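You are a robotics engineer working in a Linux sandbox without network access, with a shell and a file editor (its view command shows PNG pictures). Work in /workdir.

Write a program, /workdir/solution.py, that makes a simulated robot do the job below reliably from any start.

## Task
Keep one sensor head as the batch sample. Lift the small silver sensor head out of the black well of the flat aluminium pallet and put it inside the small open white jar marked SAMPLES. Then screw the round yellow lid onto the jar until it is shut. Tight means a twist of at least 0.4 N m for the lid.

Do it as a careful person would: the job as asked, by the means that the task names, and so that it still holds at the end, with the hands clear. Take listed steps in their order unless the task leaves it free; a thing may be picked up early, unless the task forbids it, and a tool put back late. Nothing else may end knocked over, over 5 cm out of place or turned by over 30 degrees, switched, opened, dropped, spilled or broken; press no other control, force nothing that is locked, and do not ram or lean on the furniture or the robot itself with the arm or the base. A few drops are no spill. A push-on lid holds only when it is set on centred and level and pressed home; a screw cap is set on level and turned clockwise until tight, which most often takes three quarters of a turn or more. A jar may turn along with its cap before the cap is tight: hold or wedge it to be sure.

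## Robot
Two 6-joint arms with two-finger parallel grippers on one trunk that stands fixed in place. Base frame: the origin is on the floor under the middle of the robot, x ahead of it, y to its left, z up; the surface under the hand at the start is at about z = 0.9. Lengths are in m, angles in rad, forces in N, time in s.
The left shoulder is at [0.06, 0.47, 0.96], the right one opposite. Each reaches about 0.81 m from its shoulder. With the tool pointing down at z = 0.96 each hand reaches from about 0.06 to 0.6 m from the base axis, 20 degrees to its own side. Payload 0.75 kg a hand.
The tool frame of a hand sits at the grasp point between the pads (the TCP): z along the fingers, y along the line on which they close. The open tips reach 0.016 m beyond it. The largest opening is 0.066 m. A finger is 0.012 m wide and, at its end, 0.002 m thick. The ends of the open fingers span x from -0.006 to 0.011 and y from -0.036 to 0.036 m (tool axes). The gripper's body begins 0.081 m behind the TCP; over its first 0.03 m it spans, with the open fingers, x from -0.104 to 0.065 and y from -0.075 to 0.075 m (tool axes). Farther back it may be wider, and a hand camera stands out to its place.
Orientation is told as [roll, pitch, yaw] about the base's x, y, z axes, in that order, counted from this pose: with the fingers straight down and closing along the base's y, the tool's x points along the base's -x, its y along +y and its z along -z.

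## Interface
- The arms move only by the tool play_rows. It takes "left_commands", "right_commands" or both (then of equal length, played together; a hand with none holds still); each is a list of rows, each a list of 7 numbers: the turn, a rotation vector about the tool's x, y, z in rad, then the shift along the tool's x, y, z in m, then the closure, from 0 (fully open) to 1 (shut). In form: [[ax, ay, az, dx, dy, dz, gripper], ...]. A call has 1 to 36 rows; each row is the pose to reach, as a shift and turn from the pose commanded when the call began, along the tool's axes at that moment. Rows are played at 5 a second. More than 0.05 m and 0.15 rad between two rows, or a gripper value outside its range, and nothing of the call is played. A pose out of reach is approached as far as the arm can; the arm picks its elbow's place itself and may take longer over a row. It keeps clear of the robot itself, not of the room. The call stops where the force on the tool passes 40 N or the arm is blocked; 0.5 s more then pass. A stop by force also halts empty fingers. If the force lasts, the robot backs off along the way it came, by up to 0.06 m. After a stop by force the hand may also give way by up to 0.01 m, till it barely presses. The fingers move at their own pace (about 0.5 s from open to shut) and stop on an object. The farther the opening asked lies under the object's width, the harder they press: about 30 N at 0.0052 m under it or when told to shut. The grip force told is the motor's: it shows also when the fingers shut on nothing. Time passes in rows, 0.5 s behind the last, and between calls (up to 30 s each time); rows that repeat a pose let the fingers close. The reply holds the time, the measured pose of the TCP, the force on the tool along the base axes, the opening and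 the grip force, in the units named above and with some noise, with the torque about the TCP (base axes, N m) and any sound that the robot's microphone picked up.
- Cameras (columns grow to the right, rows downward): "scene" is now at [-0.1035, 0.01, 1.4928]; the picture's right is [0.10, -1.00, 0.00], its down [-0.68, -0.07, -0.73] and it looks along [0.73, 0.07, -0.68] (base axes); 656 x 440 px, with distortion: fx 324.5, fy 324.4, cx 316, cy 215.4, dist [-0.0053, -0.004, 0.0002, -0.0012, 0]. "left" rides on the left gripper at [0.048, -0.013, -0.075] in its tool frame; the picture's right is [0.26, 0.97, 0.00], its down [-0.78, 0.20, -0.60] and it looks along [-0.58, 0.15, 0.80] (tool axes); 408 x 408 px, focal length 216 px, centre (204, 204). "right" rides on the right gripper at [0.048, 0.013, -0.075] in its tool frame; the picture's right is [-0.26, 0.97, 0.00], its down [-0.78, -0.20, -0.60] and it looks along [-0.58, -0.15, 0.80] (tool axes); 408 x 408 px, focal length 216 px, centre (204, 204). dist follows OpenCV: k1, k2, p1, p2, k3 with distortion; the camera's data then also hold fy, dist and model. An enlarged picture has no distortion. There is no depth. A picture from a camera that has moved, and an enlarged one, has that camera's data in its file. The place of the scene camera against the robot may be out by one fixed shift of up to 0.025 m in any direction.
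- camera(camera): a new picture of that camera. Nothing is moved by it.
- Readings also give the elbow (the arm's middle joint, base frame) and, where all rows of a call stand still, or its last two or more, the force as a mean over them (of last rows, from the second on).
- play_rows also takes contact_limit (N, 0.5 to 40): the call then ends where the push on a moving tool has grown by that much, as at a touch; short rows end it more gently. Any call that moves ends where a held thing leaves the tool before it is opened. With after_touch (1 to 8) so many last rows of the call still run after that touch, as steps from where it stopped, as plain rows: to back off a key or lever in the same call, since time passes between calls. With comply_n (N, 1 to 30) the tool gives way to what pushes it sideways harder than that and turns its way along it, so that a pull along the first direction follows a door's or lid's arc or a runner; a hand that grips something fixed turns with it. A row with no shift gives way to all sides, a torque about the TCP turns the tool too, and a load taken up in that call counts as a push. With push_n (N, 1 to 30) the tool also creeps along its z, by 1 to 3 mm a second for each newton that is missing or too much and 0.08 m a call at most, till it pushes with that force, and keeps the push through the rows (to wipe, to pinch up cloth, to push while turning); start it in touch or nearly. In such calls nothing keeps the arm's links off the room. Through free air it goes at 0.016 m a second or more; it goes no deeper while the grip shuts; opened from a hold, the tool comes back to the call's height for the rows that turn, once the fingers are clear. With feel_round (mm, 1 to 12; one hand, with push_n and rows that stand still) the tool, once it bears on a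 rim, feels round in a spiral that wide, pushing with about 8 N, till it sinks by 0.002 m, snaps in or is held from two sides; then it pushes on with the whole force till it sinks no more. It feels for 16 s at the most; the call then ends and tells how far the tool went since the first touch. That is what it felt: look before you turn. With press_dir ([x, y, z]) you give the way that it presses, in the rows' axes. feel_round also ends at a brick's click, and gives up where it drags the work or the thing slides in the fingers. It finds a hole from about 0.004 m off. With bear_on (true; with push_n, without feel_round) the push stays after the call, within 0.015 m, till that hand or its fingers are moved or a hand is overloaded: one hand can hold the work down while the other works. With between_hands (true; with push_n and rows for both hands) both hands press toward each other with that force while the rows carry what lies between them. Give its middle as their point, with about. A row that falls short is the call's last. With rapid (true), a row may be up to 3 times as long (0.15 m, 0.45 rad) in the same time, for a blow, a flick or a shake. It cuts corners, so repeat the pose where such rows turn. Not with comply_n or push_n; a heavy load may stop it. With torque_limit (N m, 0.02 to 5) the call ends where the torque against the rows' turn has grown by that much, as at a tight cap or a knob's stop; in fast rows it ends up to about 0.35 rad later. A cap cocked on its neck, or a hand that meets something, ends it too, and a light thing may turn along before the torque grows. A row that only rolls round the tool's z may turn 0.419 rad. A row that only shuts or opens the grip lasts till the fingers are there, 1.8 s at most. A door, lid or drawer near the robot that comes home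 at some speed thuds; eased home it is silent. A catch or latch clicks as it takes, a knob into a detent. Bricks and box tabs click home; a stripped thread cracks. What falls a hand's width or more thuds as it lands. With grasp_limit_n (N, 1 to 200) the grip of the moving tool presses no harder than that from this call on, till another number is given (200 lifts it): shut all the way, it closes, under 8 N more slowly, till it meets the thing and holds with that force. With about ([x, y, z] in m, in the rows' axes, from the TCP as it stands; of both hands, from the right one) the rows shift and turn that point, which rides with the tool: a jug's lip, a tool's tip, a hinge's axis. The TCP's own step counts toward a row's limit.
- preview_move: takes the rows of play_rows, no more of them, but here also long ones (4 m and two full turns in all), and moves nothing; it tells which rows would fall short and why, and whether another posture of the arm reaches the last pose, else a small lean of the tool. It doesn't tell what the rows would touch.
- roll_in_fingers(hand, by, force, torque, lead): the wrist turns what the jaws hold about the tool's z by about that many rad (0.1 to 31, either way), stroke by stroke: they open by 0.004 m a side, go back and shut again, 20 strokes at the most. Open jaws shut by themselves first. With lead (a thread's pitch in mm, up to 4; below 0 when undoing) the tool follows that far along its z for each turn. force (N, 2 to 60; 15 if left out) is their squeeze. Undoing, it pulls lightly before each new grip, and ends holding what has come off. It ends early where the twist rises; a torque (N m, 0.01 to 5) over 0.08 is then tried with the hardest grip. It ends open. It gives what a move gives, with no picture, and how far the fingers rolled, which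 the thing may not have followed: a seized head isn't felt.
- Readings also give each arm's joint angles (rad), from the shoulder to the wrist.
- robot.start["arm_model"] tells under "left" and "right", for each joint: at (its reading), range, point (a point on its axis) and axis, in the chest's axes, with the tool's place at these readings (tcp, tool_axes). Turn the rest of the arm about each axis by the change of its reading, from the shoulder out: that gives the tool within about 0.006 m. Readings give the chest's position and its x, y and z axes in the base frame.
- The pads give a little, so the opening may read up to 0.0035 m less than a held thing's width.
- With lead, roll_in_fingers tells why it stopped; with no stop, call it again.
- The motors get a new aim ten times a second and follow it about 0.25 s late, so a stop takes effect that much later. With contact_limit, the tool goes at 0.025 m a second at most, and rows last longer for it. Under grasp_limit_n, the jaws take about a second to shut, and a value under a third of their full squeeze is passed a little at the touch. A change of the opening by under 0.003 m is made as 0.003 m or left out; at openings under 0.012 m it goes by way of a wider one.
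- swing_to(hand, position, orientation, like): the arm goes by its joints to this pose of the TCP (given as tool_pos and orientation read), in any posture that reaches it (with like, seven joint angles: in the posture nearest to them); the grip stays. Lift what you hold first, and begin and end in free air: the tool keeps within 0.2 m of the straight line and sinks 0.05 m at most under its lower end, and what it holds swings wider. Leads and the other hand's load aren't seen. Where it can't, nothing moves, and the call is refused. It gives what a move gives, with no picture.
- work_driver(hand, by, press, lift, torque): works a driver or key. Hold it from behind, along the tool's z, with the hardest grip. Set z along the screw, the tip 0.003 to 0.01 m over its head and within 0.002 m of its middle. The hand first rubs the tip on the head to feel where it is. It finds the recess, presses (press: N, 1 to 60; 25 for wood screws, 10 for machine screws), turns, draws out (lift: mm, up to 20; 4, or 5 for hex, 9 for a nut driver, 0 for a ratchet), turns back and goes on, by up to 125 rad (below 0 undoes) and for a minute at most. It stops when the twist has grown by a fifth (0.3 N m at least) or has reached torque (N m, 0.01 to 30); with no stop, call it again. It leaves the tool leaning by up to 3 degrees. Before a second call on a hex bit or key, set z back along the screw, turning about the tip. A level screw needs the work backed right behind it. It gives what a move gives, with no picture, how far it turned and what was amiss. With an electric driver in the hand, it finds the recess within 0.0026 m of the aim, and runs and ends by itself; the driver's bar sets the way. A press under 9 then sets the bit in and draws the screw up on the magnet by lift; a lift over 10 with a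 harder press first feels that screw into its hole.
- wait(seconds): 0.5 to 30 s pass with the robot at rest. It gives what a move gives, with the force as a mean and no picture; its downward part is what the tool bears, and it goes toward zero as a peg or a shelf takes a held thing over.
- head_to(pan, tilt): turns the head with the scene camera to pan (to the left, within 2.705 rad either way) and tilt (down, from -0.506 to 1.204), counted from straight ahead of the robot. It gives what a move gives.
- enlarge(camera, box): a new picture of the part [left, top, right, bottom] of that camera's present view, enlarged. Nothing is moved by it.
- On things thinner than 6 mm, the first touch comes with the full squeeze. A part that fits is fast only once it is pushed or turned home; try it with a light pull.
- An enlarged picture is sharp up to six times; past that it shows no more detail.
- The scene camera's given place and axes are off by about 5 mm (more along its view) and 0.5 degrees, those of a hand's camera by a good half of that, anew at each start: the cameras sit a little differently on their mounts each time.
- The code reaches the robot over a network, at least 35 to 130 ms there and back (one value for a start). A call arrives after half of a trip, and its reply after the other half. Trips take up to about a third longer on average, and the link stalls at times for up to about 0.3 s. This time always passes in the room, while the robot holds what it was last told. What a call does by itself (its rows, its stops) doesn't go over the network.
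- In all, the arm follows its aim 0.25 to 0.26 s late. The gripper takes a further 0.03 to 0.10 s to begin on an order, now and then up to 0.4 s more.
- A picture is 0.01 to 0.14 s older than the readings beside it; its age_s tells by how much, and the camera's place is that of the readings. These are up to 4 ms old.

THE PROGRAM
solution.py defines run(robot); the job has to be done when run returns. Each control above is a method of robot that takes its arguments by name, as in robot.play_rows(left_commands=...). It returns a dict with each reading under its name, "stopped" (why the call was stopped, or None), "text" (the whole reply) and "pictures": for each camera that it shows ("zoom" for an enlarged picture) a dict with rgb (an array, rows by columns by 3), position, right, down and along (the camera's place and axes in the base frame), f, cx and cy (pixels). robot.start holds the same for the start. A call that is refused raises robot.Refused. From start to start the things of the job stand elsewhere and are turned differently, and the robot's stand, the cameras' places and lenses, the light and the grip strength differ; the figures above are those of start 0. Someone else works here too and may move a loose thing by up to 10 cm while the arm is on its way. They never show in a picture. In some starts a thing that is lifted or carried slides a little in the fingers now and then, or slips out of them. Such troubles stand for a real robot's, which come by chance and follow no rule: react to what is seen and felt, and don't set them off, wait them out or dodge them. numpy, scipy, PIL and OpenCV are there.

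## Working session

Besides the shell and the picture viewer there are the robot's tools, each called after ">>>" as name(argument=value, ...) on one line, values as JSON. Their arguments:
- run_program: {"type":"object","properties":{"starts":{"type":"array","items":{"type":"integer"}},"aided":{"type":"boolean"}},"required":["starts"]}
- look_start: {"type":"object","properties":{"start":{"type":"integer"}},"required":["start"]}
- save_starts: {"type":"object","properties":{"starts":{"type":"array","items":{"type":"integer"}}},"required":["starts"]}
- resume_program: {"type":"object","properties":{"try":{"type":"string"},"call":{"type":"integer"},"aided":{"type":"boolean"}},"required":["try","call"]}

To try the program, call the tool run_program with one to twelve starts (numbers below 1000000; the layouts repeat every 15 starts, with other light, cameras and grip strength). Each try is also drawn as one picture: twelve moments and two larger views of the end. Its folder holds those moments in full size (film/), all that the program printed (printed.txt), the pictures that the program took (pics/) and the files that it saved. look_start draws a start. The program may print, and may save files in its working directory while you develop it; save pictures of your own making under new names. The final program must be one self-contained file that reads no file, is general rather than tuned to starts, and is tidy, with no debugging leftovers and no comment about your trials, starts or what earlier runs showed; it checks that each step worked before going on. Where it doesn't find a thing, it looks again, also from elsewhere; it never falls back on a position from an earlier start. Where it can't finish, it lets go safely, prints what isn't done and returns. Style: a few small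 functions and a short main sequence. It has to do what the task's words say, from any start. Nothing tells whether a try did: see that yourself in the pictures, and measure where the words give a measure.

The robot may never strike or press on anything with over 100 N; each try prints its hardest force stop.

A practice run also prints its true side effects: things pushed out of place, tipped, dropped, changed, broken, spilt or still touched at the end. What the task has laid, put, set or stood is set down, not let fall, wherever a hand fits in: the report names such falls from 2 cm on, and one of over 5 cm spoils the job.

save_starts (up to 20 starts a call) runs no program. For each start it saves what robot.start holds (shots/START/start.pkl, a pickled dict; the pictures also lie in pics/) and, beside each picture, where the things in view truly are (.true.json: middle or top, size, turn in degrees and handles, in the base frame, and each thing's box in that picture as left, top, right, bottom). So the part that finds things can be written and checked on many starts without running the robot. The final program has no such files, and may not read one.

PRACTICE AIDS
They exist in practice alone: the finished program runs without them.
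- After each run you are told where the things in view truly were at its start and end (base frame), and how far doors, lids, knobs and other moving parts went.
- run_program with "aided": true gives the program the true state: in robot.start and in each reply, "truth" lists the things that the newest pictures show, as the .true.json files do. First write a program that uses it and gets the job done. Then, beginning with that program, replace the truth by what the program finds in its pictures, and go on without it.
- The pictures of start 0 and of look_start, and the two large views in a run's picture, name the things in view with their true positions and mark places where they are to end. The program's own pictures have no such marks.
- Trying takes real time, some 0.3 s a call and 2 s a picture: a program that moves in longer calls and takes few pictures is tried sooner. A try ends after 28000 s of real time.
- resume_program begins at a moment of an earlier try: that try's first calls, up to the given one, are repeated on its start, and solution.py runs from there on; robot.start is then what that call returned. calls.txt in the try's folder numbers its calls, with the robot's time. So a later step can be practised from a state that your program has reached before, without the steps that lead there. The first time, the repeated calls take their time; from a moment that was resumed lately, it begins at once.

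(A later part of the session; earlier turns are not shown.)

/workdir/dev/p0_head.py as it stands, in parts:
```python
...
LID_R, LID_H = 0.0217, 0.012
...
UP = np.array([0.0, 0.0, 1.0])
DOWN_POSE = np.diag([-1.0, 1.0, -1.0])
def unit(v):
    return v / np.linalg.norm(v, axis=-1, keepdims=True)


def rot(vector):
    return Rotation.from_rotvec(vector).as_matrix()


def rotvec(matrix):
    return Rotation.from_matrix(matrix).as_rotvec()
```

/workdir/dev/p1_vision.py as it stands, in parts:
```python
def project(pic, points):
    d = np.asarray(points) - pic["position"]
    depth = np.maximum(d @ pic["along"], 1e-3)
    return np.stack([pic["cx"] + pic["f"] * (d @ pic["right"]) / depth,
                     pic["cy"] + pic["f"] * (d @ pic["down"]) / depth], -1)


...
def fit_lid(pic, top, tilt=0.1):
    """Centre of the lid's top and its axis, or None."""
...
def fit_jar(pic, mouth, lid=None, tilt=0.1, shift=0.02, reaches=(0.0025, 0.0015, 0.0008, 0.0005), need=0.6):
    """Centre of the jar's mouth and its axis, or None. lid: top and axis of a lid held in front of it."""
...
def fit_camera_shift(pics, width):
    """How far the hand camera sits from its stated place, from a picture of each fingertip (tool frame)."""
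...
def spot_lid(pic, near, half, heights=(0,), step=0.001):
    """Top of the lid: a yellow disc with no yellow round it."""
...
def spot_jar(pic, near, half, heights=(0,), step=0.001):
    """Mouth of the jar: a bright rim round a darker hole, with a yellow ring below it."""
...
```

```bash
cd /workdir; cat dev/p0_head.py dev/p1_vision.py dev/common.py dev/dsheet.py; cat solution.py | tail -80
```

```text
import cv2
import numpy as np
from scipy.ndimage import map_coordinates
from scipy.optimize import least_squares
from scipy.spatial.transform import Rotation

# Sizes of the parts (m).
LID_R, LID_H = 0.0217, 0.012
MOUTH_R, NECK_R, RING_R, JAR_R, JAR_H = 0.0165, 0.0192, 0.022, 0.026, 0.048
RING_DROP, RING_EDGE_DROP = 0.0115, 0.0128
HEAD_SIZE = np.array([0.021, 0.013, 0.010])
WELL_H = 0.016
TABLE = 0.9
UP = np.array([0.0, 0.0, 1.0])
DOWN_POSE = np.diag([-1.0, 1.0, -1.0])


def unit(v):
    return v / np.linalg.norm(v, axis=-1, keepdims=True)


def rot(vector):
    return Rotation.from_rotvec(vector).as_matrix()


def rotvec(matrix):
    return Rotation.from_matrix(matrix).as_rotvec()


def project(pic, points):
    d = np.asarray(points) - pic["position"]
    depth = np.maximum(d @ pic["along"], 1e-3)
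    return np.stack([pic["cx"] + pic["f"] * (d @ pic["right"]) / depth,
                     pic["cy"] + pic["f"] * (d @ pic["down"]) / depth], -1)


def sample(image, uv):
    return map_coordinates(image, [uv[..., 1] - 0.5, uv[..., 0] - 0.5], order=1, mode="nearest")


def in_view(pic, uv, margin=2):
    return ((uv > margin) & (uv < np.array(pic["rgb"].shape[1::-1]) - margin)).all(-1)


def brightness(pic, blur=1.0):
    """Log brightness, so that contrasts don't depend on the light."""
    return cv2.GaussianBlur(np.log(pic["rgb"].astype(np.float32).mean(2) + 10), (0, 0), blur)


def yellowness(pic, blur=1.0, relative=True):
    rgb = cv2.GaussianBlur(pic["rgb"].astype(np.float32), (0, 0), blur)
    level = np.minimum(rgb[..., 0], rgb[..., 1])
    return (level - rgb[..., 2]) / (rgb[..., 0] + 25 if relative else 150)


def edge_normals(pic, points, tangents):
    uv = project(pic, points)
    t = unit(project(pic, points + 1e-4 * tangents) - uv)
    return uv, np.stack([t[..., 1], -t[..., 0]], -1)


def find_edges(pic, image, points, tangents, reach, least):
    """For each model point, the steepest rise of the image across the model's edge."""
    uv, normal = edge_normals(pic, points, tangents)
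    span = max(2.0, reach * pic["f"] / np.mean((points - pic["position"]) @ pic["along"]))
    steps = np.arange(-span - 1.5, span + 1.5, 0.25)
    profile = sample(image, uv[:, None] + steps[:, None] * normal[:, None])
    rise = profile[:, 12:] - profile[:, :-12]
    best = rise.argmax(1)
    found = uv + steps[best + 6, None] * normal
    good = (rise.max(1) > least) & (best > 0) & (best < rise.shape[1] - 1) & in_view(pic, found)
    return found, normal, good


def fit_edges(edges, x, spread, reaches):
    """Fit the parameters x so that the model's edges lie on those of the pictures.

    edges: (picture, image, least rise, model), where model(x) gives points, tangents and which are visible.
    Returns x and, for each edge, the share of its points that lie on an edge of the picture."""
    prior = x = np.array(x, float)
    for reach in reaches:
        seen = []
        for pic, image, least, model in edges:
            points, tangents, visible = model(x)
            found, normal, good = find_edges(pic, image, points, tangents, reach, least)
            scale = np.mean((points - pic["position"]) @ pic["along"]) / pic["f"]
            seen.append((pic, model, found, normal * scale, good & visible))

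        def misses(x):
            return [((project(pic, model(x)[0]) - found) * normal).sum(1)[good] for pic, model, found, normal, good in seen]

        x = least_squares(lambda x: np.concatenate([m / (0.2 * reach) for m in misses(x)] + [0.3 * (x - prior) / spread]),
                          x, loss="cauchy", x_scale=spread, max_nfev=25).x
    return x, [np.sum(np.abs(m) < 0.5 * reaches[-1]) / len(s[4]) for m, s in zip(misses(x), seen)]


def axis_of(x):
    return unit(np.array([x[3], x[4], 1.0]))


def circle(centre, axis, radius, n=90):
    """Points and tangents of a circle; seen from above, its edge normals point inward."""
    u = unit(np.cross([0, 1, 0], axis))
    angle = np.linspace(0, 2 * np.pi, n, endpoint=False)[:, None]
    out = np.cos(angle) * u + np.sin(angle) * np.cross(axis, u)
    return centre + radius * out, np.cross(axis, out)


def hidden_by(eye, points, centre, axis, radius):
    """Which points lie behind this disc?"""
    rays = points - eye
    cut = eye + rays * (((centre - eye) @ axis) / (rays @ axis))[:, None]
    return np.linalg.norm(cut - centre, axis=1) < radius


def fit_lid(pic, top, tilt=0.1):
    """Centre of the lid's top and its axis, or None."""
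    def rim(x):
        return *circle(x[:3], axis_of(x), LID_R), True

    edges = [(pic, yellowness(pic, relative=False), 0.05, rim)]
    x, (share,) = fit_edges(edges, [*top, 0, 0], [0.02, 0.02, 0.02, tilt, tilt], (0.004, 0.002, 0.001, 0.0005))
    return (x[:3], axis_of(x)) if share > 0.6 else None


def fit_jar(pic, mouth, lid=None, tilt=0.1, shift=0.02, reaches=(0.0025, 0.0015, 0.0008, 0.0005), need=0.6):
    """Centre of the jar's mouth and its axis, or None. lid: top and axis of a lid held in front of it."""
    eye = pic["position"]

    def edge(radius, drop, sign):
        def model(x):
            points, tangents = circle(x[:3] - drop * axis_of(x), axis_of(x), radius)
            visible = ~hidden_by(eye, points, x[:3], axis_of(x), NECK_R + 0.0005) if drop else np.ones(len(points), bool)
            for depth in (0, LID_H) if lid else ():
                visible &= ~hidden_by(eye, points, lid[0] - depth * lid[1], lid[1], LID_R + 0.0015)
            return points, sign * tangents, visible
        return model

    yellow, bright = yellowness(pic), brightness(pic)
    white = np.percentile(sample(bright, project(pic, circle(mouth, UP, 0.018)[0])), 85)
    edges = [(pic, np.exp(2 * np.minimum(bright - white, 0.15)), 0.05, edge(MOUTH_R, 0, -1)),
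             (pic, yellow, 0.08, edge(NECK_R, RING_DROP, -1)),
             (pic, yellow, 0.08, edge(RING_R, RING_EDGE_DROP, 1))]
    x, shares = fit_edges(edges, [*mouth, 0, 0], [shift, shift, shift, tilt, tilt], reaches)
    return (x[:3], axis_of(x)) if shares[0] > need else None


def finger_outline(side, width):
    """The outline of a fingertip in the tool's frame, as the hand camera sees it."""
    corners = np.array([[-0.0039, 0, 0.004], [-0.0016, 0, 0.016], [0.0085, 0, 0.016],
                        [0.0085, 0.0016, 0.016], [0.0105, 0.0083, 0.004]])
    corners = (corners + [0, width / 2, 0]) * [1, side, 1]
    steps = np.diff(corners, axis=0)
    points = corners[:-1, None] + np.linspace(0.15, 0.85, 12)[:, None] * steps[:, None]
    return points.reshape(-1, 3), side * np.repeat(unit(steps), 12, 0)


def fit_camera_shift(pics, width):
    """How far the hand camera sits from its stated place, from a picture of each fingertip (tool frame)."""
    grid = np.mgrid[-0.009:0.009:0.0004, -0.009:0.009:0.0004, 0:1].reshape(3, -1).T
    edges, shifts = [], []
    for side, pic in zip((-1, 1), pics):
        image, (points, tangents) = brightness(pic), finger_outline(side, width)
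        uv, normal = edge_normals(pic, points + grid[:, None], tangents)
        score = np.clip(sample(image, uv + 5 * normal) - sample(image, uv - 5 * normal), -0.25, 0.25).mean(1)
        shifts.append(grid[score.argmax()])
        edges.append((pic, image, 0.06, lambda x, p=points, t=tangents: (p + x, t, True)))
    sight = np.array([0.0035, 0, 0.016]) - pics[0]["position"]
    x, shares = fit_edges(edges, np.mean(shifts, 0) - sight * (shifts[1][1] - shifts[0][1]) / width, [0.01] * 3, (0.0012, 0.0006))
    return -x if min(shares) > 0.7 and np.linalg.norm(x) < 0.014 else None


def top_view(pic, image, centre, half, step):
    """The image laid out on the level plane through centre, with the grid of places that it covers."""
    ticks = np.arange(-half, half, step)
    grid = centre + np.stack(np.broadcast_arrays(ticks[:, None], ticks[None], 0.0), -1)
    uv = project(pic, grid)
    view = sample(image, uv)
    view[~in_view(pic, uv, 0)] = np.median(view)
    return view, grid


def ring_mean(view, inner, outer, step, part=None):
    """Mean of the view over a ring round each place; part: over that sixth of the ring alone."""
    n = int(outer / step) + 1
    i, j = np.mgrid[-n:n + 1, -n:n + 1] * step
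    kernel = np.clip((np.hypot(i, j) - inner) / step + 0.5, 0, 1) * np.clip((outer - np.hypot(i, j)) / step + 0.5, 0, 1)
    if part is not None:
        kernel *= np.cos(np.arctan2(j, i) - part * np.pi / 3) > 0.86
    return cv2.filter2D(view, -1, (kernel / kernel.sum()).astype(np.float32))


def best_place(pic, near, half, scorer, heights):
    """The best-scoring place round near, tried at several heights. Returns the score and the place."""
    found = []
    for height in heights:
        score, grid = scorer(near + height * UP, half)
        i = np.unravel_index(score.argmax(), score.shape)
        found.append((score[i], grid[i]))
    return max(found, key=lambda f: f[0])


def spot_lid(pic, near, half, heights=(0,), step=0.001):
    """Top of the lid: a yellow disc with no yellow round it."""
    yellow = np.clip(yellowness(pic) / 0.5, 0, 1) * np.clip(yellowness(pic, relative=False) / 0.5, 0, 1)

    def scorer(centre, half):
        view, grid = top_view(pic, yellow, centre, half + 0.03, step)
        inside = np.min([ring_mean(view, 0, 0.020, step, k) for k in range(6)], 0)
        return inside - 0.5 * ring_mean(view, 0.0225, 0.027, step) - ring_mean(view, 0.034, 0.04, step), grid

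    score, place = best_place(pic, near, half, scorer, heights)
    if DEBUG: print('lid score',score)
    return place if score > 0.55 else None


def spot_jar(pic, near, half, heights=(0,), step=0.001):
    """Mouth of the jar: a bright rim round a darker hole, with a yellow ring below it."""
    bright, yellow = brightness(pic, 0.5), np.clip(yellowness(pic, 0.5) / 0.4, 0, 1)

    def scorer(centre, half):
        view, grid = top_view(pic, bright, centre, half + 0.03, step)
        rim = [ring_mean(view, 0.017, 0.019, step, k) - ring_mean(view, 0.011, 0.015, step, k) for k in range(6)]
        below = top_view(pic, yellow, centre - RING_DROP * UP, half + 0.03, step)[0]
        ring = ring_mean(below, 0.019, 0.022, step) - ring_mean(below, 0.025, 0.03, step) - ring_mean(below, 0, 0.015, step)
        return np.clip(np.clip(rim, -0.4, 0.4).mean(0), 0, None) / 0.4 * np.clip(ring / 0.3, 0, 1), grid

    score, place = best_place(pic, near, half, scorer, heights)
    if DEBUG: print('jar score',score)
    return place if score > 0.3 else None


def spot_head(pic, near, half, heights=(0,), step=0.001):
    """Top of the sensor head: a small bright thing with the black well all round it."""
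    bright = brightness(pic, 0.5)

    def scorer(centre, half):
        view, grid = top_view(pic, bright, centre, half + 0.02, step)
        around = np.sort([ring_mean(view, 0.015, 0.02, step, k) for k in range(6)], 0)[-2:].mean(0)
        return ring_mean(view, 0, 0.007, step) - around, grid

    score, place = best_place(pic, near, half, scorer, heights)
    if DEBUG: print('head score',score)
    return place if score > 0.35 else None


def outline_head(pic, top, step=0.0002):
    """Centre of the sensor head's top and the direction of its length, or None."""
    view, grid = top_view(pic, brightness(pic), top, 0.022, step)
    level = cv2.threshold((view * 40).astype(np.uint8), 0, 1, cv2.THRESH_OTSU)[1]
    level = cv2.morphologyEx(level, cv2.MORPH_CLOSE, np.ones((7, 7), np.uint8))
    for contour in cv2.findContours(level, cv2.RETR_EXTERNAL, cv2.CHAIN_APPROX_NONE)[0]:
        corners = cv2.boxPoints(cv2.minAreaRect(contour))[:, ::-1] * step + grid[0, 0, :2]
        short, long = sorted([corners[1] - corners[0], corners[2] - corners[1]], key=np.linalg.norm)
        if DEBUG and np.linalg.norm(long)>0.01: print(np.linalg.norm(long)*1000,np.linalg.norm(short)*1000)
        if 0.017 < np.linalg.norm(long) < 0.028 and 0.009 < np.linalg.norm(short) < 0.019:
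            return np.array([*corners.mean(0), top[2]]), unit(np.array([*long, 0.0]))
    return None


import sys, glob, pickle, time; sys.path.insert(0,'/workdir/dev')
DEBUG=False
exec(open('/workdir/dev/p0_head.py').read()+open('/workdir/dev/p1_vision.py').read())
from dsheet import tile
np.set_printoptions(precision=1, suppress=True, linewidth=200)
def intool(pic,p,R):
    q=dict(pic); q['position']=R.T@(pic['position']-p)
    for k in ('right','down','along'): q[k]=R.T@pic[k]
    return q
def draw(im,pic,P,col=(255,0,0)):
    for u in project(pic,P): cv2.circle(im,(int(u[0]),int(u[1])),1,col,-1)
import sys, pickle, numpy as np
from PIL import Image, ImageDraw
def tile(ims, labels, cols, w, out='/workdir/pics/s.png'):
    ims=[Image.fromarray(np.asarray(i)) for i in ims]
    ims=[i.resize((w,int(i.height*w/i.width)), Image.LANCZOS) if i.width!=w else i.copy() for i in ims]
    H=max(i.height for i in ims); rows=(len(ims)+cols-1)//cols
    S=Image.new('RGB',(w*cols,H*rows))
    for k,i in enumerate(ims):
        ImageDraw.Draw(i).text((3,3),str(labels[k]),fill=(255,0,255))
        S.paste(i,((k%cols)*w,(k//cols)*H))
    S.save(out)
if __name__=='__main__':
    d=pickle.load(open(sys.argv[1]+'/data.pkl','rb'))
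    d=[x for x in d if (len(sys.argv)<5 and not x[0].startswith('scene')) or x[0] in sys.argv[4:]]
    tile([x[1]['rgb'] for x in d],[x[0] for x in d],int(sys.argv[2]),int(sys.argv[3]))
    def p(self): return pose(self.r, self.name)[0]
    @property
    def R(self): return pose(self.r, self.name)[1]
    def __getitem__(self, k): return self.r[self.name + '_' + k]
    def show(self, tag=''):
        print(f"{tag} {self.name} t={self.r['t']} p={self.p} dz={1000*(self.p-self.cp).round(4)} ori={self['orientation']} F={self['force']} M={self['moment']} w={self['width']} g={self['grasp_force']} q={self['joint angles']} stop={self.r['stopped']}")
    def move(self, p=None, R=None, grip=None, step=0.03, turn=0.12, hold=1, **kw):
        p = self.cp if p is None else np.array(p, float); R = self.cR if R is None else R
        if grip is not None: self.grip = grip
        rows = rows_to(self.cp, self.cR, p, R, self.grip, step, turn, hold)
        assert len(rows) <= 36, len(rows)
        self.r = self.robot.play_rows(**{self.name + '_commands': rows}, **kw)
        if self.r['stopped']:
            self.cp, self.cR = self.p, self.R
        else:
            self.cp, self.cR = p, R
    def settle(self, p, R, n=3, tol=0.0007, z=True):
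        for _ in range(n):
            e = np.array(p) - self.p; w = Rot.from_matrix(R @ self.R.T).as_rotvec()
            if not z: e[2] = 0
            if np.abs(e[:2]).max() < tol and abs(e[2]) < 0.002 and np.abs(w).max() < 0.012: break
            self.move(self.cp + e, rot(w) @ self.cR, hold=0)
    def swing(self, p, R, **kw):
        self.r = self.robot.swing_to(hand=self.name, position=[float(v) for v in p], orientation=[float(v) for v in euler(R)], **kw)
        self.cp, self.cR = np.array(p, float), R
    def snap(self):
        return self.robot.camera(camera=self.name)['pictures'][self.name]
    def zoom(self, uv, half):
        u, v = np.clip(uv, half, 408 - half)
        return self.robot.enlarge(camera=self.name, box=[int(u - half), int(v - half), int(u - half) + 2 * half, int(v - half) + 2 * half])['pictures']['zoom']
def truth(r):
    return {t['name']: t for t in r['truth']} if isinstance(r['truth'], list) else r['truth']
def run(robot):
    robot = Log(robot)
    L, Rr = Hand(robot, 'left'), Hand(robot, 'right')
    data = []
    L.swing([0.28, 0.36, 1.13], R0); Rr.swing([0.28, -0.38, 1.13], R0)
    robot.head_to(pan=0, tilt=0.85)
    r = robot.camera(camera='scene'); sc = r['pictures']['scene']
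    T = truth(r)
    data.append(('scene', sc, dict(T)))
    for y in (0.15, -0.15):
        u, v = project(sc, (0.42, y, 0.91))
        data.append(('scenezoom', robot.enlarge(camera='scene', box=[int(u-120), int(v-80), int(u+120), int(v+80)])['pictures']['zoom'], dict(T)))
    at = lambda n: np.array(T[n]['centre'])
    def shots(H, tag, name, up, half):
        r = robot.camera(camera=H.name); T.update(truth(r)); pic = r['pictures'][H.name]
        data.append((tag + '_full', pic, H.p, H.R, H['width'], dict(T)))
        data.append((tag, H.zoom(project(pic, at(name) + [0, 0, up]), half), H.p, H.R, H['width'], dict(T)))
        return pic
    def tips(H, pic, tag):
        for s in (-1, 1):
            data.append((tag, H.zoom(project(pic, H.p + H.R @ [0.0, s * 0.034, 0.014]), 34), H.p, H.R, H['width'], s))
    R = attitude(0)
    for dz in (0.10, 0.055):
        p = at('lid') + [0, 0, dz]; L.move(p, R, step=0.03 if dz > 0.09 else 0.008)
        pic = shots(L, 'lid', 'lid', 0, 64)
    tips(L, pic, 'tipL')
    L.move(L.cp + [0, 0, 0.09])
    jar = at('sample jar')
    lean = 0.0 if np.hypot(jar[0] - 0.06, jar[1] - 0.47) < 0.57 else -0.25
    R = attitude(0) if lean == 0 else attitude(-1.1, lean)
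    for dz in (0.11, 0.07):
        p = at('sample jar') + [0, 0, dz]; L.move(p, R, step=0.03 if dz > 0.09 else 0.008)
        shots(L, 'jarL', 'sample jar', 0.012, 72)
    L.move(L.cp + [0, 0, 0.08]); L.swing([0.28, 0.36, 1.13], R0)
    R = attitude(-np.pi / 2, 0.5)
    Rr.swing(at('sensor head') + [0, 0, 0.15], R)
    for dz in (0.08, 0.04):
        p = at('sensor head') + [0, 0, dz]; Rr.move(p, R, grip=0.5, step=0.008)
        pic = shots(Rr, 'head', 'sensor head', 0, 44)
    Rr.move(Rr.cp + [0, 0, 0.1])
    jar = at('sample jar')
    az = np.arctan2(jar[1] + 0.47, jar[0] - 0.06)
    R = attitude(az + np.pi + 0.45, 0.55)
    for dz in (0.11, 0.06):
        p = at('sample jar') + [0, 0, dz]; Rr.move(p, R, grip=0.0 if dz > 0.1 else 0.8, step=0.03 if dz > 0.09 else 0.008)
        pic = shots(Rr, 'jarR', 'sample jar', 0.012, 72)
        if dz > 0.1: tips(Rr, pic, 'tipR')
    pickle.dump(data, open('data.pkl', 'wb')); robot.save()
```

```bash
cd /workdir; python dev/dsheet.py runs/006_start4 4 300 lid_full lid jarL_full jarL head_full head jarR_full jarR; cat shots/0/pics/*scene.true.json | head -120 | tr -d '\n ' ; ls shots/0/pics
```

```text
{"time_s":0.0,"things":[{"name":"sensorhead","centre":[0.47,-0.09,0.921],"size":[0.021,0.013,0.01],"yaw":-90.0,"tilt":0,"foot_top_z":[0.916,0.926],"box":[376,223,384,230]},{"name":"samplejar","centre":[0.406,0.063,0.924],"size":[0.052,0.052,0.048],"yaw":-39.0,"tilt":0,"foot_top_z":[0.9,0.948],"box":[307,227,328,254]},{"name":"lid","centre":[0.41,0.15,0.906],"size":[0.044,0.044,0.012],"yaw":-90.0,"tilt":0,"foot_top_z":[0.9,0.912],"box":[273,232,291,249]},{"name":"conveyorpallet","centre":[0.47,-0.09,0.912],"size":[0.19,0.165,0.024],"yaw":-90.0,"tilt":0,"foot_top_z":[0.9,0.924],"box":[341,205,422,260]},{"name":"redemergencystopbutton","centre":[0.548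,0.295,0.965],"handles":[[0.548,0.295,0.97]],"moves":"slides","axis":[0.0,0.0,-1.0],"now":0.0,"shut_open":[0.0,0.006],"box":[230,178,242,191]},{"name":"mainswitch","centre":[0.607,0.285,0.954],"handles":[[0.607,0.285,0.959]],"moves":"turns","axis":[0.0,0.0,-1.0],"pivot":[0.607,0.285,0.945],"now":90.0,"shut_open":[0.0,90.0]},{"name":"blueresetbutton","centre":[0.553,0.375,0.95],"handles":[[0.553,0.375,0.954]],"moves":"slides","axis":[0.0,0.0,-1.0],"now":-0.0,"shut_open":[0.0,0.003],"box":[205,183,212,187]},{"name":"conveyorswitch","centre":[0.607,0.345,0.954],"handles":[[0.607,0.345,0.959]],"moves":"turns","axis":[0.0,0.0,-1.0],"pivot":[0.607,0.345,0.945],"now":0.0,"shut_open":[0.0,70.0]},{"name":"blackcamerabutton","centre":[0.553,0.425,0.95],"handles":[[0.553,0.425,0.954]],"moves":"slides","axis":[0.0,0.0,-1.0],"now":-0.0,"shut_open":[0.0,0.003],"box":[188,181,195,186]},{"name":"toprightdrawer","centre":[0.427,-0.018,0.748],"handles":[[0.216,-0.018,0.786]],"moves":"slides","axis":[-1.0,0.0,0.0],"now":0.0,"shut_open":[0.0,0.36],"box":[220,301,479,357]},{"name":"transferswitch","centre":[0.607,0.405,0.954],"handles":[[0.607,0.405,0.959]],"moves":"turns","axis":[0.0,0.0,-1.0],"pivot":[0.607,0.405,0.945],"now":0.0,"shut_open":[0.0,70.0],"box":[201,166,205,176]},{"name":"curetimedial","centre":[0.72,0.13,1.019],"handles":[[0.72,0.13,1.024]],"moves":"turns","axis":[0.0,0.0,-1.0],"pivot":[0.72,0.13,1.01],"now":0.0,"shut_open":[0.0,110.0],"box":[301,132,308,140]},{"name":"whitegaugebutton","centre":[0.553,0.475,0.95],"handles":[[0.553,0.475,0.954]],"moves":"slides","axis":[0.0,0.0,-1.0],"now":-0.0,"shut_open":[0.0,0.003],"box":[170,180,177,186]}]}000_left.json
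000_left.png
000_left.true.json
000_right.json
000_right.png
000_right.true.json
000_scene.json
000_scene.png
000_scene.true.json
```

View /workdir/pics/s.png

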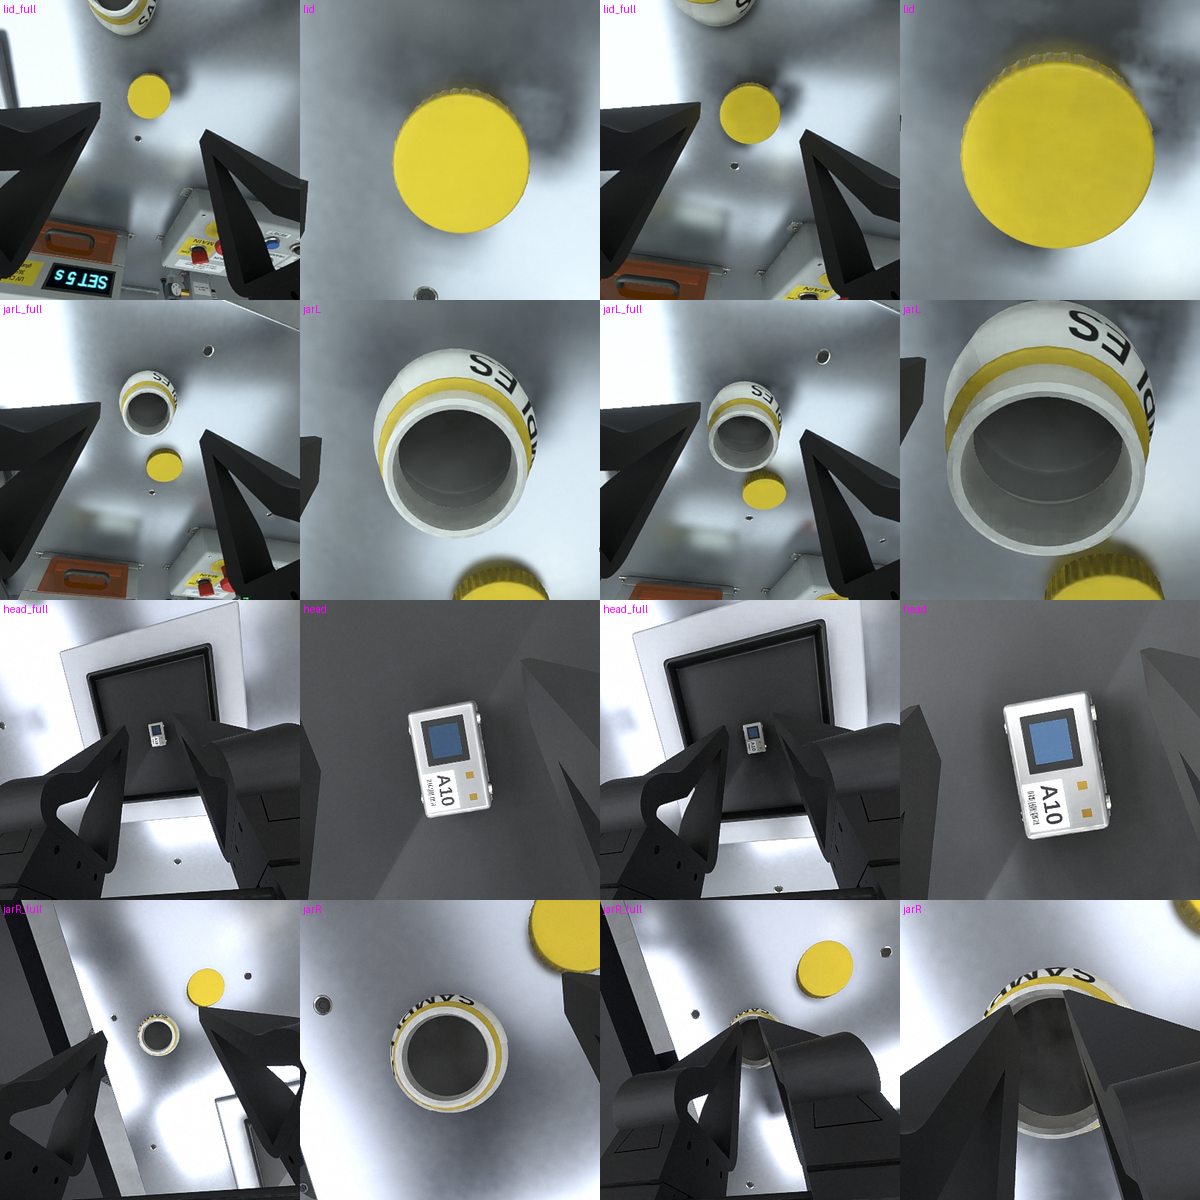

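View /workdir/start0/pics/000_scene.png

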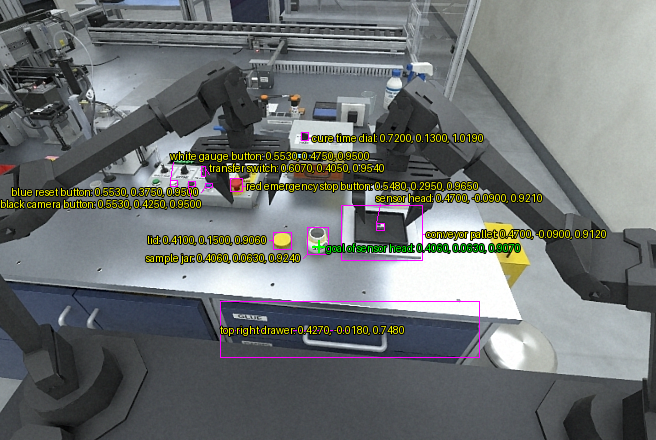

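```bash
cd /workdir; cat > dev/p2_motion.py <<'EOF'
def attitude(yaw, lean=0.0):
    """Tool axes with the tool's -x toward yaw and the fingers leaning from plumb toward its +x."""
    return rot(yaw * UP) @ DOWN_POSE @ rot([0, lean, 0])


class Arm:
    """One arm and its camera. Poses are levelled by what the camera has seen; moves allow for the joints' friction."""

    def __init__(self, robot, name):
        self.robot, self.name, self.reply = robot, name, robot.start
        model, chest = robot.start["arm_model"][name], np.array(robot.start["chest axes"])
        origin = np.array(robot.start["chest position"])
        self.zero, self.range = np.array(model["at"])[JOINTS], np.array(model["range"])[JOINTS]
        self.pivots = np.array(model["point"])[JOINTS] @ chest + origin
        self.axes = unit(np.array(model["axis"])[JOINTS] @ chest)
        self.tool = np.array(model["tcp"]) @ chest + origin, rot(rotvec((np.array(model["tool_axes"]) @ chest).T))
        self.aim = self.zero.copy()
        self.lead = np.array([[-4, -50, -6, -4, -4, -4], [4, 5, 6, 4, 4, 4]]) / 1000
        self.skew, self.camera_shift, self.closure = np.eye(3), None, 0.0

    def __getitem__(self, reading):
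        return np.array(self.reply[f"{self.name}_{reading}"])

    @property
    def place(self):
        return self["tool_pos"]

    @property
    def facing(self):
        return self.skew.T @ Rotation.from_euler("xyz", self["orientation"]).as_matrix() @ DOWN_POSE

    @property
    def joints(self):
        return self.inverse(self.place, self.facing, self["joint angles"][JOINTS])

    def forward(self, joints):
        turn, shift, axes, pivots = np.eye(3), np.zeros(3), [], []
        for axis, pivot, step in zip(self.axes, self.pivots, rot(self.axes * (joints - self.zero)[:, None])):
            axes.append(turn @ axis)
            pivots.append(turn @ pivot + shift)
            shift, turn = shift + turn @ (pivot - step @ pivot), turn @ step
        place = turn @ self.tool[0] + shift
        return place, turn @ self.tool[1], np.hstack([np.cross(axes, place - np.array(pivots)), axes]).T

    def inverse(self, place, facing, joints):
        for _ in range(40):
            here, turn, jacobian = self.forward(joints)
            miss = np.r_[place - here, rotvec(self.skew @ facing @ turn.T)]
            if np.abs(miss).max() < 1e-5:
                break
            step = np.linalg.solve(jacobian.T @ jacobian + 1e-5 * np.eye(6), jacobian.T @ miss)
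            joints = joints + step * min(1, 0.3 / np.abs(step).max())
        return joints

    def play(self, aims, hold=0, **options):
        """Send the joints through these aims, as rows of the tool."""
        path = [self.aim]
        for aim in aims:
            (p0, r0, _), (p1, r1, _) = self.forward(path[-1]), self.forward(aim)
            count = 1 + int(max(np.linalg.norm(p1 - p0) / 0.045, np.linalg.norm(rotvec(r0.T @ r1)) / 0.135))
            path += list(np.linspace(path[-1], aim, count + 1)[1:])
        path = path[1:] + path[-1:] * hold
        for first in range(0, len(path), 36):
            origin, axes, _ = self.forward(self.aim)
            poses = [self.forward(aim) for aim in path[first:first + 36]]
            rows = [np.r_[rotvec(axes.T @ turn), axes.T @ (place - origin), self.closure].tolist() for place, turn, _ in poses]
            self.reply = self.robot.play_rows(**{self.name + "_commands": rows}, **options)
            if self.reply["stopped"]:
                self.aim = self.joints
                return False
            self.aim = path[first:first + 36][-1]
        return True

    def move(self, place, facing=None, step=0.02, hold=1, free=True, **options):
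        """Go along a straight line. Each joint's aim leads it by what its friction has been seen to need."""
        here, turn, joints = self.place, self.facing, self.joints
        swing = np.zeros(3) if facing is None else rotvec(facing @ turn.T)
        count = 1 + int(max(np.linalg.norm(place - here) / step, np.linalg.norm(swing) / 0.12))
        lead, since, way, aims = self.aim - joints, joints, np.zeros(6), []
        for part in np.arange(1, count + 1) / count:
            ahead = self.inverse(here + part * (place - here), rot(part * swing) @ turn, joints)
            moving = np.abs(ahead - since) > 0.0012
            way, since = np.where(moving, np.sign(ahead - since), way), np.where(moving, ahead, since)
            needed = np.select([way < 0, way > 0], self.lead, lead)
            aims += [joints + needed] * int(np.abs(needed - lead).max() > 0.02) + [ahead + needed]
            joints, lead = ahead, needed
        done = self.play(aims, hold, **options)
        if done and free:
            self.lead = np.where([way < 0, way > 0], self.aim - self.joints, self.lead)
        if DEBUG: print(f"  mv {self.name[0]} t={self.reply['t']:.0f} to {np.round(place,4)} err {np.round(1000*(self.place-place),1)} rot {np.round(1000*rotvec(self.facing@(rot(swing)@turn).T))} way {way.astype(int)} lead {np.round(1000*(self.aim-self.joints)).astype(int)} F {self['force']} w {self['width']}", self.reply['stopped'] or '')
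        return done

    def settle(self, place, facing, within=0.001, **options):
        """Move, then take out what the readings show to be left over."""
        for _ in range(4):
            self.move(place, facing, **options)
            if np.linalg.norm((self.place - place) * [1, 1, 0.5]) < within and np.linalg.norm(rotvec(self.facing @ facing.T)) < 12 * within:
                break

    def swing(self, place, facing):
        orientation = Rotation.from_matrix(self.skew @ facing @ DOWN_POSE).as_euler("xyz")
        self.reply = self.robot.swing_to(hand=self.name, position=list(map(float, place)), orientation=orientation.tolist())
        self.aim = self.inverse(place, facing, self.joints)

    def grip(self, width, **options):
        self.closure = float(np.clip(1 - width / OPENING, 0, 1))
        self.play([self.aim], hold=2, **options)
        return float(self["width"])

    def levelled(self, pic):
        """The picture with its camera where it truly is against the fingers and the vertical."""
        shift = np.zeros(3) if self.camera_shift is None else self.facing @ self.camera_shift
        return dict(pic, position=self.place + (pic["position"] - self.place) @ self.skew + shift,
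                    **{axis: pic[axis] @ self.skew for axis in ("right", "down", "along")})

    def look(self):
        self.view = self.robot.camera(camera=self.name)["pictures"][self.name]
        return self.levelled(self.view)

    def zoom(self, point, radius):
        """An enlarged picture of what lies round this point."""
        return self.levelled(enlarge(self.robot, self.name, self.levelled(self.view), point, radius))

    def level(self, axis):
        """Take this axis, of a thing that stands on the table, to be the true vertical."""
        self.skew = self.skew @ rot(np.cross(UP, axis))

    def calibrate(self):
        """Find the camera's place on its mount from the open fingertips."""
        tips = []
        for side in (-1, 1):
            pic = self.zoom(self.place + self.facing @ [0, side * 0.034, 0.014], 0.015)
            tips.append(dict(pic, position=(pic["position"] - self.place) @ self.facing,
                             **{axis: pic[axis] @ self.facing for axis in ("right", "down", "along")}))
        self.camera_shift = fit_camera_shift(tips, self["width"])
        if DEBUG: print('camera shift', self.camera_shift)


def enlarge(robot, camera, pic, point, radius):
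    size = np.array(pic["rgb"].shape[1::-1])
    half = int(np.clip(radius * pic["f"] / np.linalg.norm(point - pic["position"]), 34, size.min() // 2))
    u, v = np.clip(project(pic, point), half, size - half).astype(int).tolist()
    return robot.enlarge(camera=camera, box=[u - half, v - half, u + half, v + half])["pictures"]["zoom"]


EOF
python - <<'EOF'
import re
s=open('/workdir/dev/p0_head.py').read()
s=s.replace("TABLE = 0.9\n","TABLE = 0.9\nOPENING = 0.066\nJOINTS = [0, 1, 3, 4, 5, 6]\n")
open('/workdir/dev/p0_head.py','w').write(s)
EOF
cat > dev/dbg.py <<'EOF'
import pickle
DEBUG = True
np.set_printoptions(precision=4, suppress=True, linewidth=200)
class Log:
    def __init__(self, robot):
        self.robot = robot; self.start = robot.start; self.Refused = robot.Refused; self.log = [('start', {}, robot.start)]
        self.T = {}; self.note(robot.start)
    def note(self, r):
        for t in r.get('truth') or []: self.T[t['name']] = t
    def __getattr__(self, name):
        def call(**kw):
            r = getattr(self.robot, name)(**kw)
            self.log.append((name, kw, r)); self.note(r)
            return r
        return call
    def save(self):
        pickle.dump(self.log, open('log.pkl', 'wb'))
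    def tell(self, *names):
        for n in names:
            if n in self.T: print('   TRUE', n, {k: v for k, v in self.T[n].items() if k not in ('name', 'size', 'box')})
KEPT = []
def keep(tag, pic, **extra):
    KEPT.append((tag, pic, extra))
def run(robot):
    robot = Log(robot)
    try:
        main(robot)
    finally:
        robot.save(); pickle.dump(KEPT, open('data.pkl', 'wb'))
EOF
cat > dev/x1.py <<'EOF'
def see_lid(arm, near, half=0.0):
    pic = arm.look()
    if half:
        near = spot_lid(pic, near, half, heights=(-0.02, -0.01, 0, 0.01, 0.02))
    pic = arm.zoom(near, 0.035); keep('lid', pic)
    top, axis = fit_lid(pic, near)
    rel = top - arm.place
    arm.level(axis)
    top = arm.place + rot(np.cross(axis, UP)) @ rel
    print('lid', top, 'axis', axis, 'rel', top - arm.place)
    return top

def see_jar(arm, near, half=0.0, lid=None, level=True, **kw):
    pic = arm.look()
    if half:
        near = spot_jar(pic, near, half, heights=(-0.02, -0.01, 0, 0.01, 0.02))
    pic = arm.zoom(near, 0.04); keep('jar', pic, near=near, lid=lid)
    top, axis = fit_jar(pic, near, lid=lid, **kw)
    if level:
        rel = top - arm.place
        arm.level(axis)
        top = arm.place + rot(np.cross(axis, UP)) @ rel
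    print('jar', top, 'axis', axis, 'rel', top - arm.place)
    return top

def held_lid(arm):
    near = arm.place + arm.facing @ [0, 0, 0.0075]
    arm.look(); pic = arm.zoom(near, 0.035); keep('held', pic)
    top, axis = fit_lid(pic, near)
    print('held', (top - arm.place) @ arm.facing, axis @ arm.facing)
    return (top - arm.place) @ arm.facing, axis @ arm.facing

def show(L, tag):
    print(tag, L.place, 'F', L['force'], 'M', L['moment'], 'w', L['width'], L['grasp_force'], 'q', L['joint angles'], L.reply['stopped'])

def main(robot):
    L, R = Arm(robot, 'left'), Arm(robot, 'right')
    L.swing([0.28, 0.36, 1.13], DOWN_POSE); R.swing([0.28, -0.38, 1.13], DOWN_POSE)
    robot.head_to(pan=0, tilt=0.85); robot.camera(camera='scene')
    lid = np.array(robot.T['lid']['centre']) + 0.006 * UP
    jar = np.array(robot.T['sample jar']['centre']) + 0.024 * UP
    A = attitude(0)
    print(L.range)
    L.move(lid + 0.12 * UP, A, step=0.04)
    lid = see_lid(L, lid, 0.12); L.calibrate()
    for h in (0.05, 0.025, 0.0075):
        L.settle(lid + h * UP, A, step=0.008)
        lid = see_lid(L, lid)
    print('grip', L.grip(0)); show(L, 'gripped')
    off, axis = held_lid(L)
    L.move(L.place + 0.11 * UP, A, step=0.015)
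    off, axis = held_lid(L)
    robot.tell('lid')
    L.settle(jar + [0.04, 0, 0.08], A, within=0.003)
    jar = see_jar(L, jar, 0.12)
    L.settle(jar + [0.035, 0, 0.04], A, step=0.008)
    jar = see_jar(L, jar)
    for h in (0.03, 0.012):
        L.settle(jar + (h + LID_H) * UP - A @ off, A, step=0.008)
        off, axis = held_lid(L)
        try:
            j2 = see_jar(L, jar, lid=(L.place + L.facing @ off, L.facing @ axis), level=False, tilt=0.002, shift=0.003, need=0.0)
        except Exception as e: print(e)
        robot.tell('lid', 'sample jar')
    for h in (0.003, -0.002, -0.006, -0.012, -0.02):
        L.move(jar + (h + LID_H) * UP - A @ off, A, step=0.003, free=h > 0)
        show(L, f'h={h}')
        keep('seat', L.look()); robot.tell('lid', 'sample jar')
    print('calls', len(robot.log) - 1)
EOF
cat > dev/mk.sh <<'EOF'
#!/bin/bash
cd /workdir/dev; cat p0_head.py dbg.py p1_vision.py p2_motion.py "$@" > ../solution.py; python -c "import ast;ast.parse(open('/workdir/solution.py').read())"
EOF
chmod +x dev/mk.sh; dev/mk.sh x1.py
python - <<'EOF'
import json,glob,numpy as np
for s in range(15):
    T={t['name']:t for t in json.load(open(f'/workdir/shots/{s}/pics/000_scene.true.json'))['things']}
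    print(s,*[(n,T[n]['centre'][:2],round(np.hypot(T[n]['centre'][0]-.06,T[n]['centre'][1]-.47),3),round(np.hypot(T[n]['centre'][0]-.06,T[n]['centre'][1]+.47),3)) for n in ('lid','sample jar','sensor head') if n in T])
EOF
```

```text
0 ('lid', [0.41, 0.15], np.float64(0.474), np.float64(0.712)) ('sample jar', [0.406, 0.063], np.float64(0.534), np.float64(0.635)) ('sensor head', [0.47, -0.09], np.float64(0.694), np.float64(0.559))
1 ('lid', [0.41, 0.1], np.float64(0.509), np.float64(0.669)) ('sample jar', [0.379, 0.007], np.float64(0.562), np.float64(0.574)) ('sensor head', [0.47, -0.14], np.float64(0.735), np.float64(0.526))
2 ('lid', [0.41, 0.2], np.float64(0.442), np.float64(0.756)) ('sample jar', [0.321, 0.133], np.float64(0.426), np.float64(0.657)) ('sensor head', [0.47, -0.04], np.float64(0.654), np.float64(0.594))
3 ('lid', [0.41, 0.15], np.float64(0.474), np.float64(0.712)) ('sample jar', [0.433, 0.075], np.float64(0.543), np.float64(0.66)) ('sensor head', [0.47, -0.09], np.float64(0.694), np.float64(0.559))
4 ('lid', [0.46, 0.1], np.float64(0.545), np.float64(0.696)) ('sample jar', [0.389, 0.06], np.float64(0.526), np.float64(0.624)) ('sensor head', [0.52, -0.14], np.float64(0.764), np.float64(0.566))
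5 ('lid', [0.41, 0.15], np.float64(0.474), np.float64(0.712)) ('sample jar', [0.334, 0.095], np.float64(0.464), np.float64(0.628)) ('sensor head', [0.47, -0.09], np.float64(0.694), np.float64(0.559))
6 ('lid', [0.41, 0.05], np.float64(0.547), np.float64(0.627)) ('sample jar', [0.322, -0.095], np.float64(0.623), np.float64(0.457)) ('sensor head', [0.47, -0.19], np.float64(0.777), np.float64(0.496))
7 ('lid', [0.41, 0.15], np.float64(0.474), np.float64(0.712)) ('sample jar', [0.329, 0.076], np.float64(0.477), np.float64(0.609)) ('sensor head', [0.47, -0.09], np.float64(0.694), np.float64(0.559))
8 ('lid', [0.41, 0.1], np.float64(0.509), np.float64(0.669)) ('sample jar', [0.317, 0.001], np.float64(0.535), np.float64(0.537)) ('sensor head', [0.47, -0.14], np.float64(0.735), np.float64(0.526))
9 ('lid', [0.41, 0.05], np.float64(0.547), np.float64(0.627)) ('sample jar', [0.317, -0.012], np.float64(0.546), np.float64(0.525)) ('sensor head', [0.47, -0.19], np.float64(0.777), np.float64(0.496))
10 ('lid', [0.46, 0.15], np.float64(0.512), np.float64(0.738)) ('sample jar', [0.408, 0.067], np.float64(0.532), np.float64(0.64)) ('sensor head', [0.52, -0.09], np.float64(0.725), np.float64(0.597))
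11 ('lid', [0.41, 0.15], np.float64(0.474), np.float64(0.712)) ('sample jar', [0.354, 0.079], np.float64(0.489), np.float64(0.623)) ('sensor head', [0.47, -0.09], np.float64(0.694), np.float64(0.559))
12 ('lid', [0.41, 0.2], np.float64(0.442), np.float64(0.756)) ('sample jar', [0.317, 0.106], np.float64(0.446), np.float64(0.631)) ('sensor head', [0.47, -0.04], np.float64(0.654), np.float64(0.594))
13 ('lid', [0.41, 0.1], np.float64(0.509), np.float64(0.669)) ('sample jar', [0.335, -0.028], np.float64(0.569), np.float64(0.521)) ('sensor head', [0.47, -0.14], np.float64(0.735), np.float64(0.526))
14 ('lid', [0.41, 0.15], np.float64(0.474), np.float64(0.712)) ('sample jar', [0.334, 0.128], np.float64(0.438), np.float64(0.658)) ('sensor head', [0.47, -0.09], np.float64(0.694), np.float64(0.559))
```

>>> run_program(starts=[4], aided=true)

```text
start 4: the program crashed; ended at 42 s after 43 calls; force stops 1, the hardest at 40 N; side effects: sample jar was pushed out of place; sample jar/cap is still touched; picture: runs/007_start4/film.png
truly, at the start (base frame, m): sensor head middle [0.52, -0.14, 0.921], turned -90.0 degrees; sample jar middle [0.389, 0.06, 0.924], turned -154.0 degrees; lid middle [0.46, 0.1, 0.906], turned -90.0 degrees; conveyor pallet middle [0.52, -0.14, 0.912], turned -90.0 degrees; red emergency stop button middle [0.598, 0.245, 0.965], slid to 0.0 (shut 0.0, open 0.006); blue reset button middle [0.603, 0.325, 0.95], slid to -0.0 (shut 0.0, open 0.003); main switch middle [0.657, 0.235, 0.954], turned to 90.0 degrees (shut 0.0, open 90.0); black camera button middle [0.603, 0.375, 0.95], slid to -0.0 (shut 0.0, open 0.003); conveyor switch middle [0.657, 0.295, 0.954], turned to 0.0 degrees (shut 0.0, open 70.0); white gauge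 button middle [0.603, 0.425, 0.95], slid to -0.0 (shut 0.0, open 0.003); transfer switch middle [0.657, 0.355, 0.954], turned to 0.0 degrees (shut 0.0, open 70.0); top right drawer middle [0.477, -0.068, 0.748], slid to 0.0 (shut 0.0, open 0.36)
truly, at the end (base frame, m): sensor head middle [0.52, -0.14, 0.921], turned -90.0 degrees; sample jar middle [0.323, 0.128, 0.924], turned -151.0 degrees; lid middle [0.348, 0.144, 0.95], turned -92.0 degrees; red emergency stop button middle [0.598, 0.245, 0.965], slid to 0.0 (shut 0.0, open 0.006); main switch middle [0.657, 0.235, 0.954], turned to 90.0 degrees (shut 0.0, open 90.0); top right drawer middle [0.477, -0.068, 0.748], slid to 0.0 (shut 0.0, open 0.36); conveyor pallet middle [0.52, -0.14, 0.912], turned -90.0 degrees; curing drawer middle [0.76, 0.035, 0.927], slid to 0.0 (shut 0.0, open 0.115); cure time dial middle [0.77, 0.08, 1.019], turned to 0.0 degrees (shut 0.0, open 110.0); ring binder middle [0.55, 0.36, 0.644], turned -90.0 degrees
truly, parts that move: red emergency stop button slides from 0 (shut) to 6 (open) mm: 0 at the start, 0 to 0 on the way, 0 at the end; blue reset button slides from 0 (shut) to 3 (open) mm: -0 at the start, -0 to -0 on the way, -0 at the end; main switch turns from 0 (shut) to 90 (open) degrees: 90 at the start, 90 to 90 on the way, 90 at the end; black camera button slides from 0 (shut) to 3 (open) mm: -0 at the start, -0 to -0 on the way, -0 at the end; conveyor switch turns from 0 (shut) to 70 (open) degrees: 0 at the start, 0 to 0 on the way, 0 at the end; white gauge button slides from 0 (shut) to 3 (open) mm: -0 at the start, -0 to -0 on the way, -0 at the end; transfer switch turns from 0 (shut) to 70 (open) degrees: 0 at the start, 0 to 0 on the way, 0 at the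 end; top right drawer slides from 0 (shut) to 360 (open) mm: 0 at the start, 0 to 0 on the way, 0 at the end
0067] [ 0.011  -0.0004 -0.9999]
  mv l t=27 to [0.4585 0.0973 1.029 ] err [ 0.9 -0.4  0.3] rot [-8. -5.  4.] way [ 1  1 -1 -1  1 -1] lead [  0 -12  -6  -4  -1  -7] F [-5.1  5.2 -0.1] w 0.0429 
held [ 0.0009 -0.0005  0.0058] [ 0.1312 -0.058  -0.9897]
   TRUE lid {'centre': [0.463, 0.1, 1.017], 'yaw': -92.0, 'tilt': 1, 'foot_top_z': [1.01, 1.023]}
  mv l t=28 to [0.429 0.06  1.028] err [ -0.4   5.6 -23.6] rot [24. 21.  1.] way [ 1  1 -1 -1  1  1] lead [   6   32 -170   -6   86   -4] F [ 12.2 -13.7  -0.2] w 0.0429 
  mv l t=30 to [0.429 0.06  1.028] err [-21.   20.9  -6.3] rot [67. 64. -8.] way [ 1 -1  1  1  1  1] lead [  4 -41 -25   0   5   1] F [ 7.2 -7.6 -4. ] w 0.0429 
  mv l t=31 to [0.429 0.06  1.028] err [ 3.7 -2.6 20. ] rot [-84. -77.  13.] way [-1  1 -1 -1 -1  1] lead [  -3  111 -245   -4  113  -10] F [-13.2  14.7  -7.2] w 0.0429 
  mv l t=33 to [0.429 0.06  1.028] err [ -2.    4.4 -64.7] rot [76. 67. -9.] way [ 0  1  1  1  1 -1] lead [ 0 -8 -6  1  4 -2] F [ 5.6 -8.4  6.7] w 0.0429 
jar score 0.4647602
jar [0.392  0.0569 0.931 ] axis [0.1242 0.0049 0.9922] rel [-0.035  -0.0075 -0.0323]
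  mv l t=36 to [0.427  0.0569 0.971 ] err [ 13.9 -12.8  41.2] rot [-146. -133.  -11.] way [-1  1 -1  1  1  1] lead [  -1  153 -419    3  214    6] F [ 22.7 -26.9   8.4] w 0.0426 
  mv l t=38 to [0.427  0.0569 0.971 ] err [-7.2  7.8 -1.5] rot [-4. -4. -6.] way [ 1  1 -1  1  1  1] lead [   3  327 -763    4  389   14] F [ 18.9 -21.1   2. ] w 0.0426 
  mv l t=39 to [0.427  0.0569 0.971 ] err [-24.   25.5  -6.6] rot [-8. -7.  3.] way [ 0  1 -1  1  1  1] lead [    2   664 -1419     6   719    15] F [ 17.3 -18.9   4.9] w 0.0426 
  mv l t=41 to [0.427  0.0569 0.971 ] err [-79.1  86.5  -9.8] rot [-85. -68.   8.] way [-1  1 -1  0  1  0] lead [0 0 0 0 0 0] F [ 3.1 -3.3  4. ] w 0.0426 stopped in row 7 (left hand): the force on the tool passed its limit at 40 N (the readings are from after the stop); the commanded pose is now the measured one
Traceback (most recent call last):
  File "solution.py", line 58, in run
    main(robot)
    ~~~~^^^^^^^
  File "solution.py", line 493, in main
    jar = see_jar(L, jar)
  File "solution.py", line 454, in see_jar
    top, axis = fit_jar(pic, near, lid=lid, **kw)
    ^^^^^^^^^
TypeError: cannot unpack non-iterable NoneType object
```

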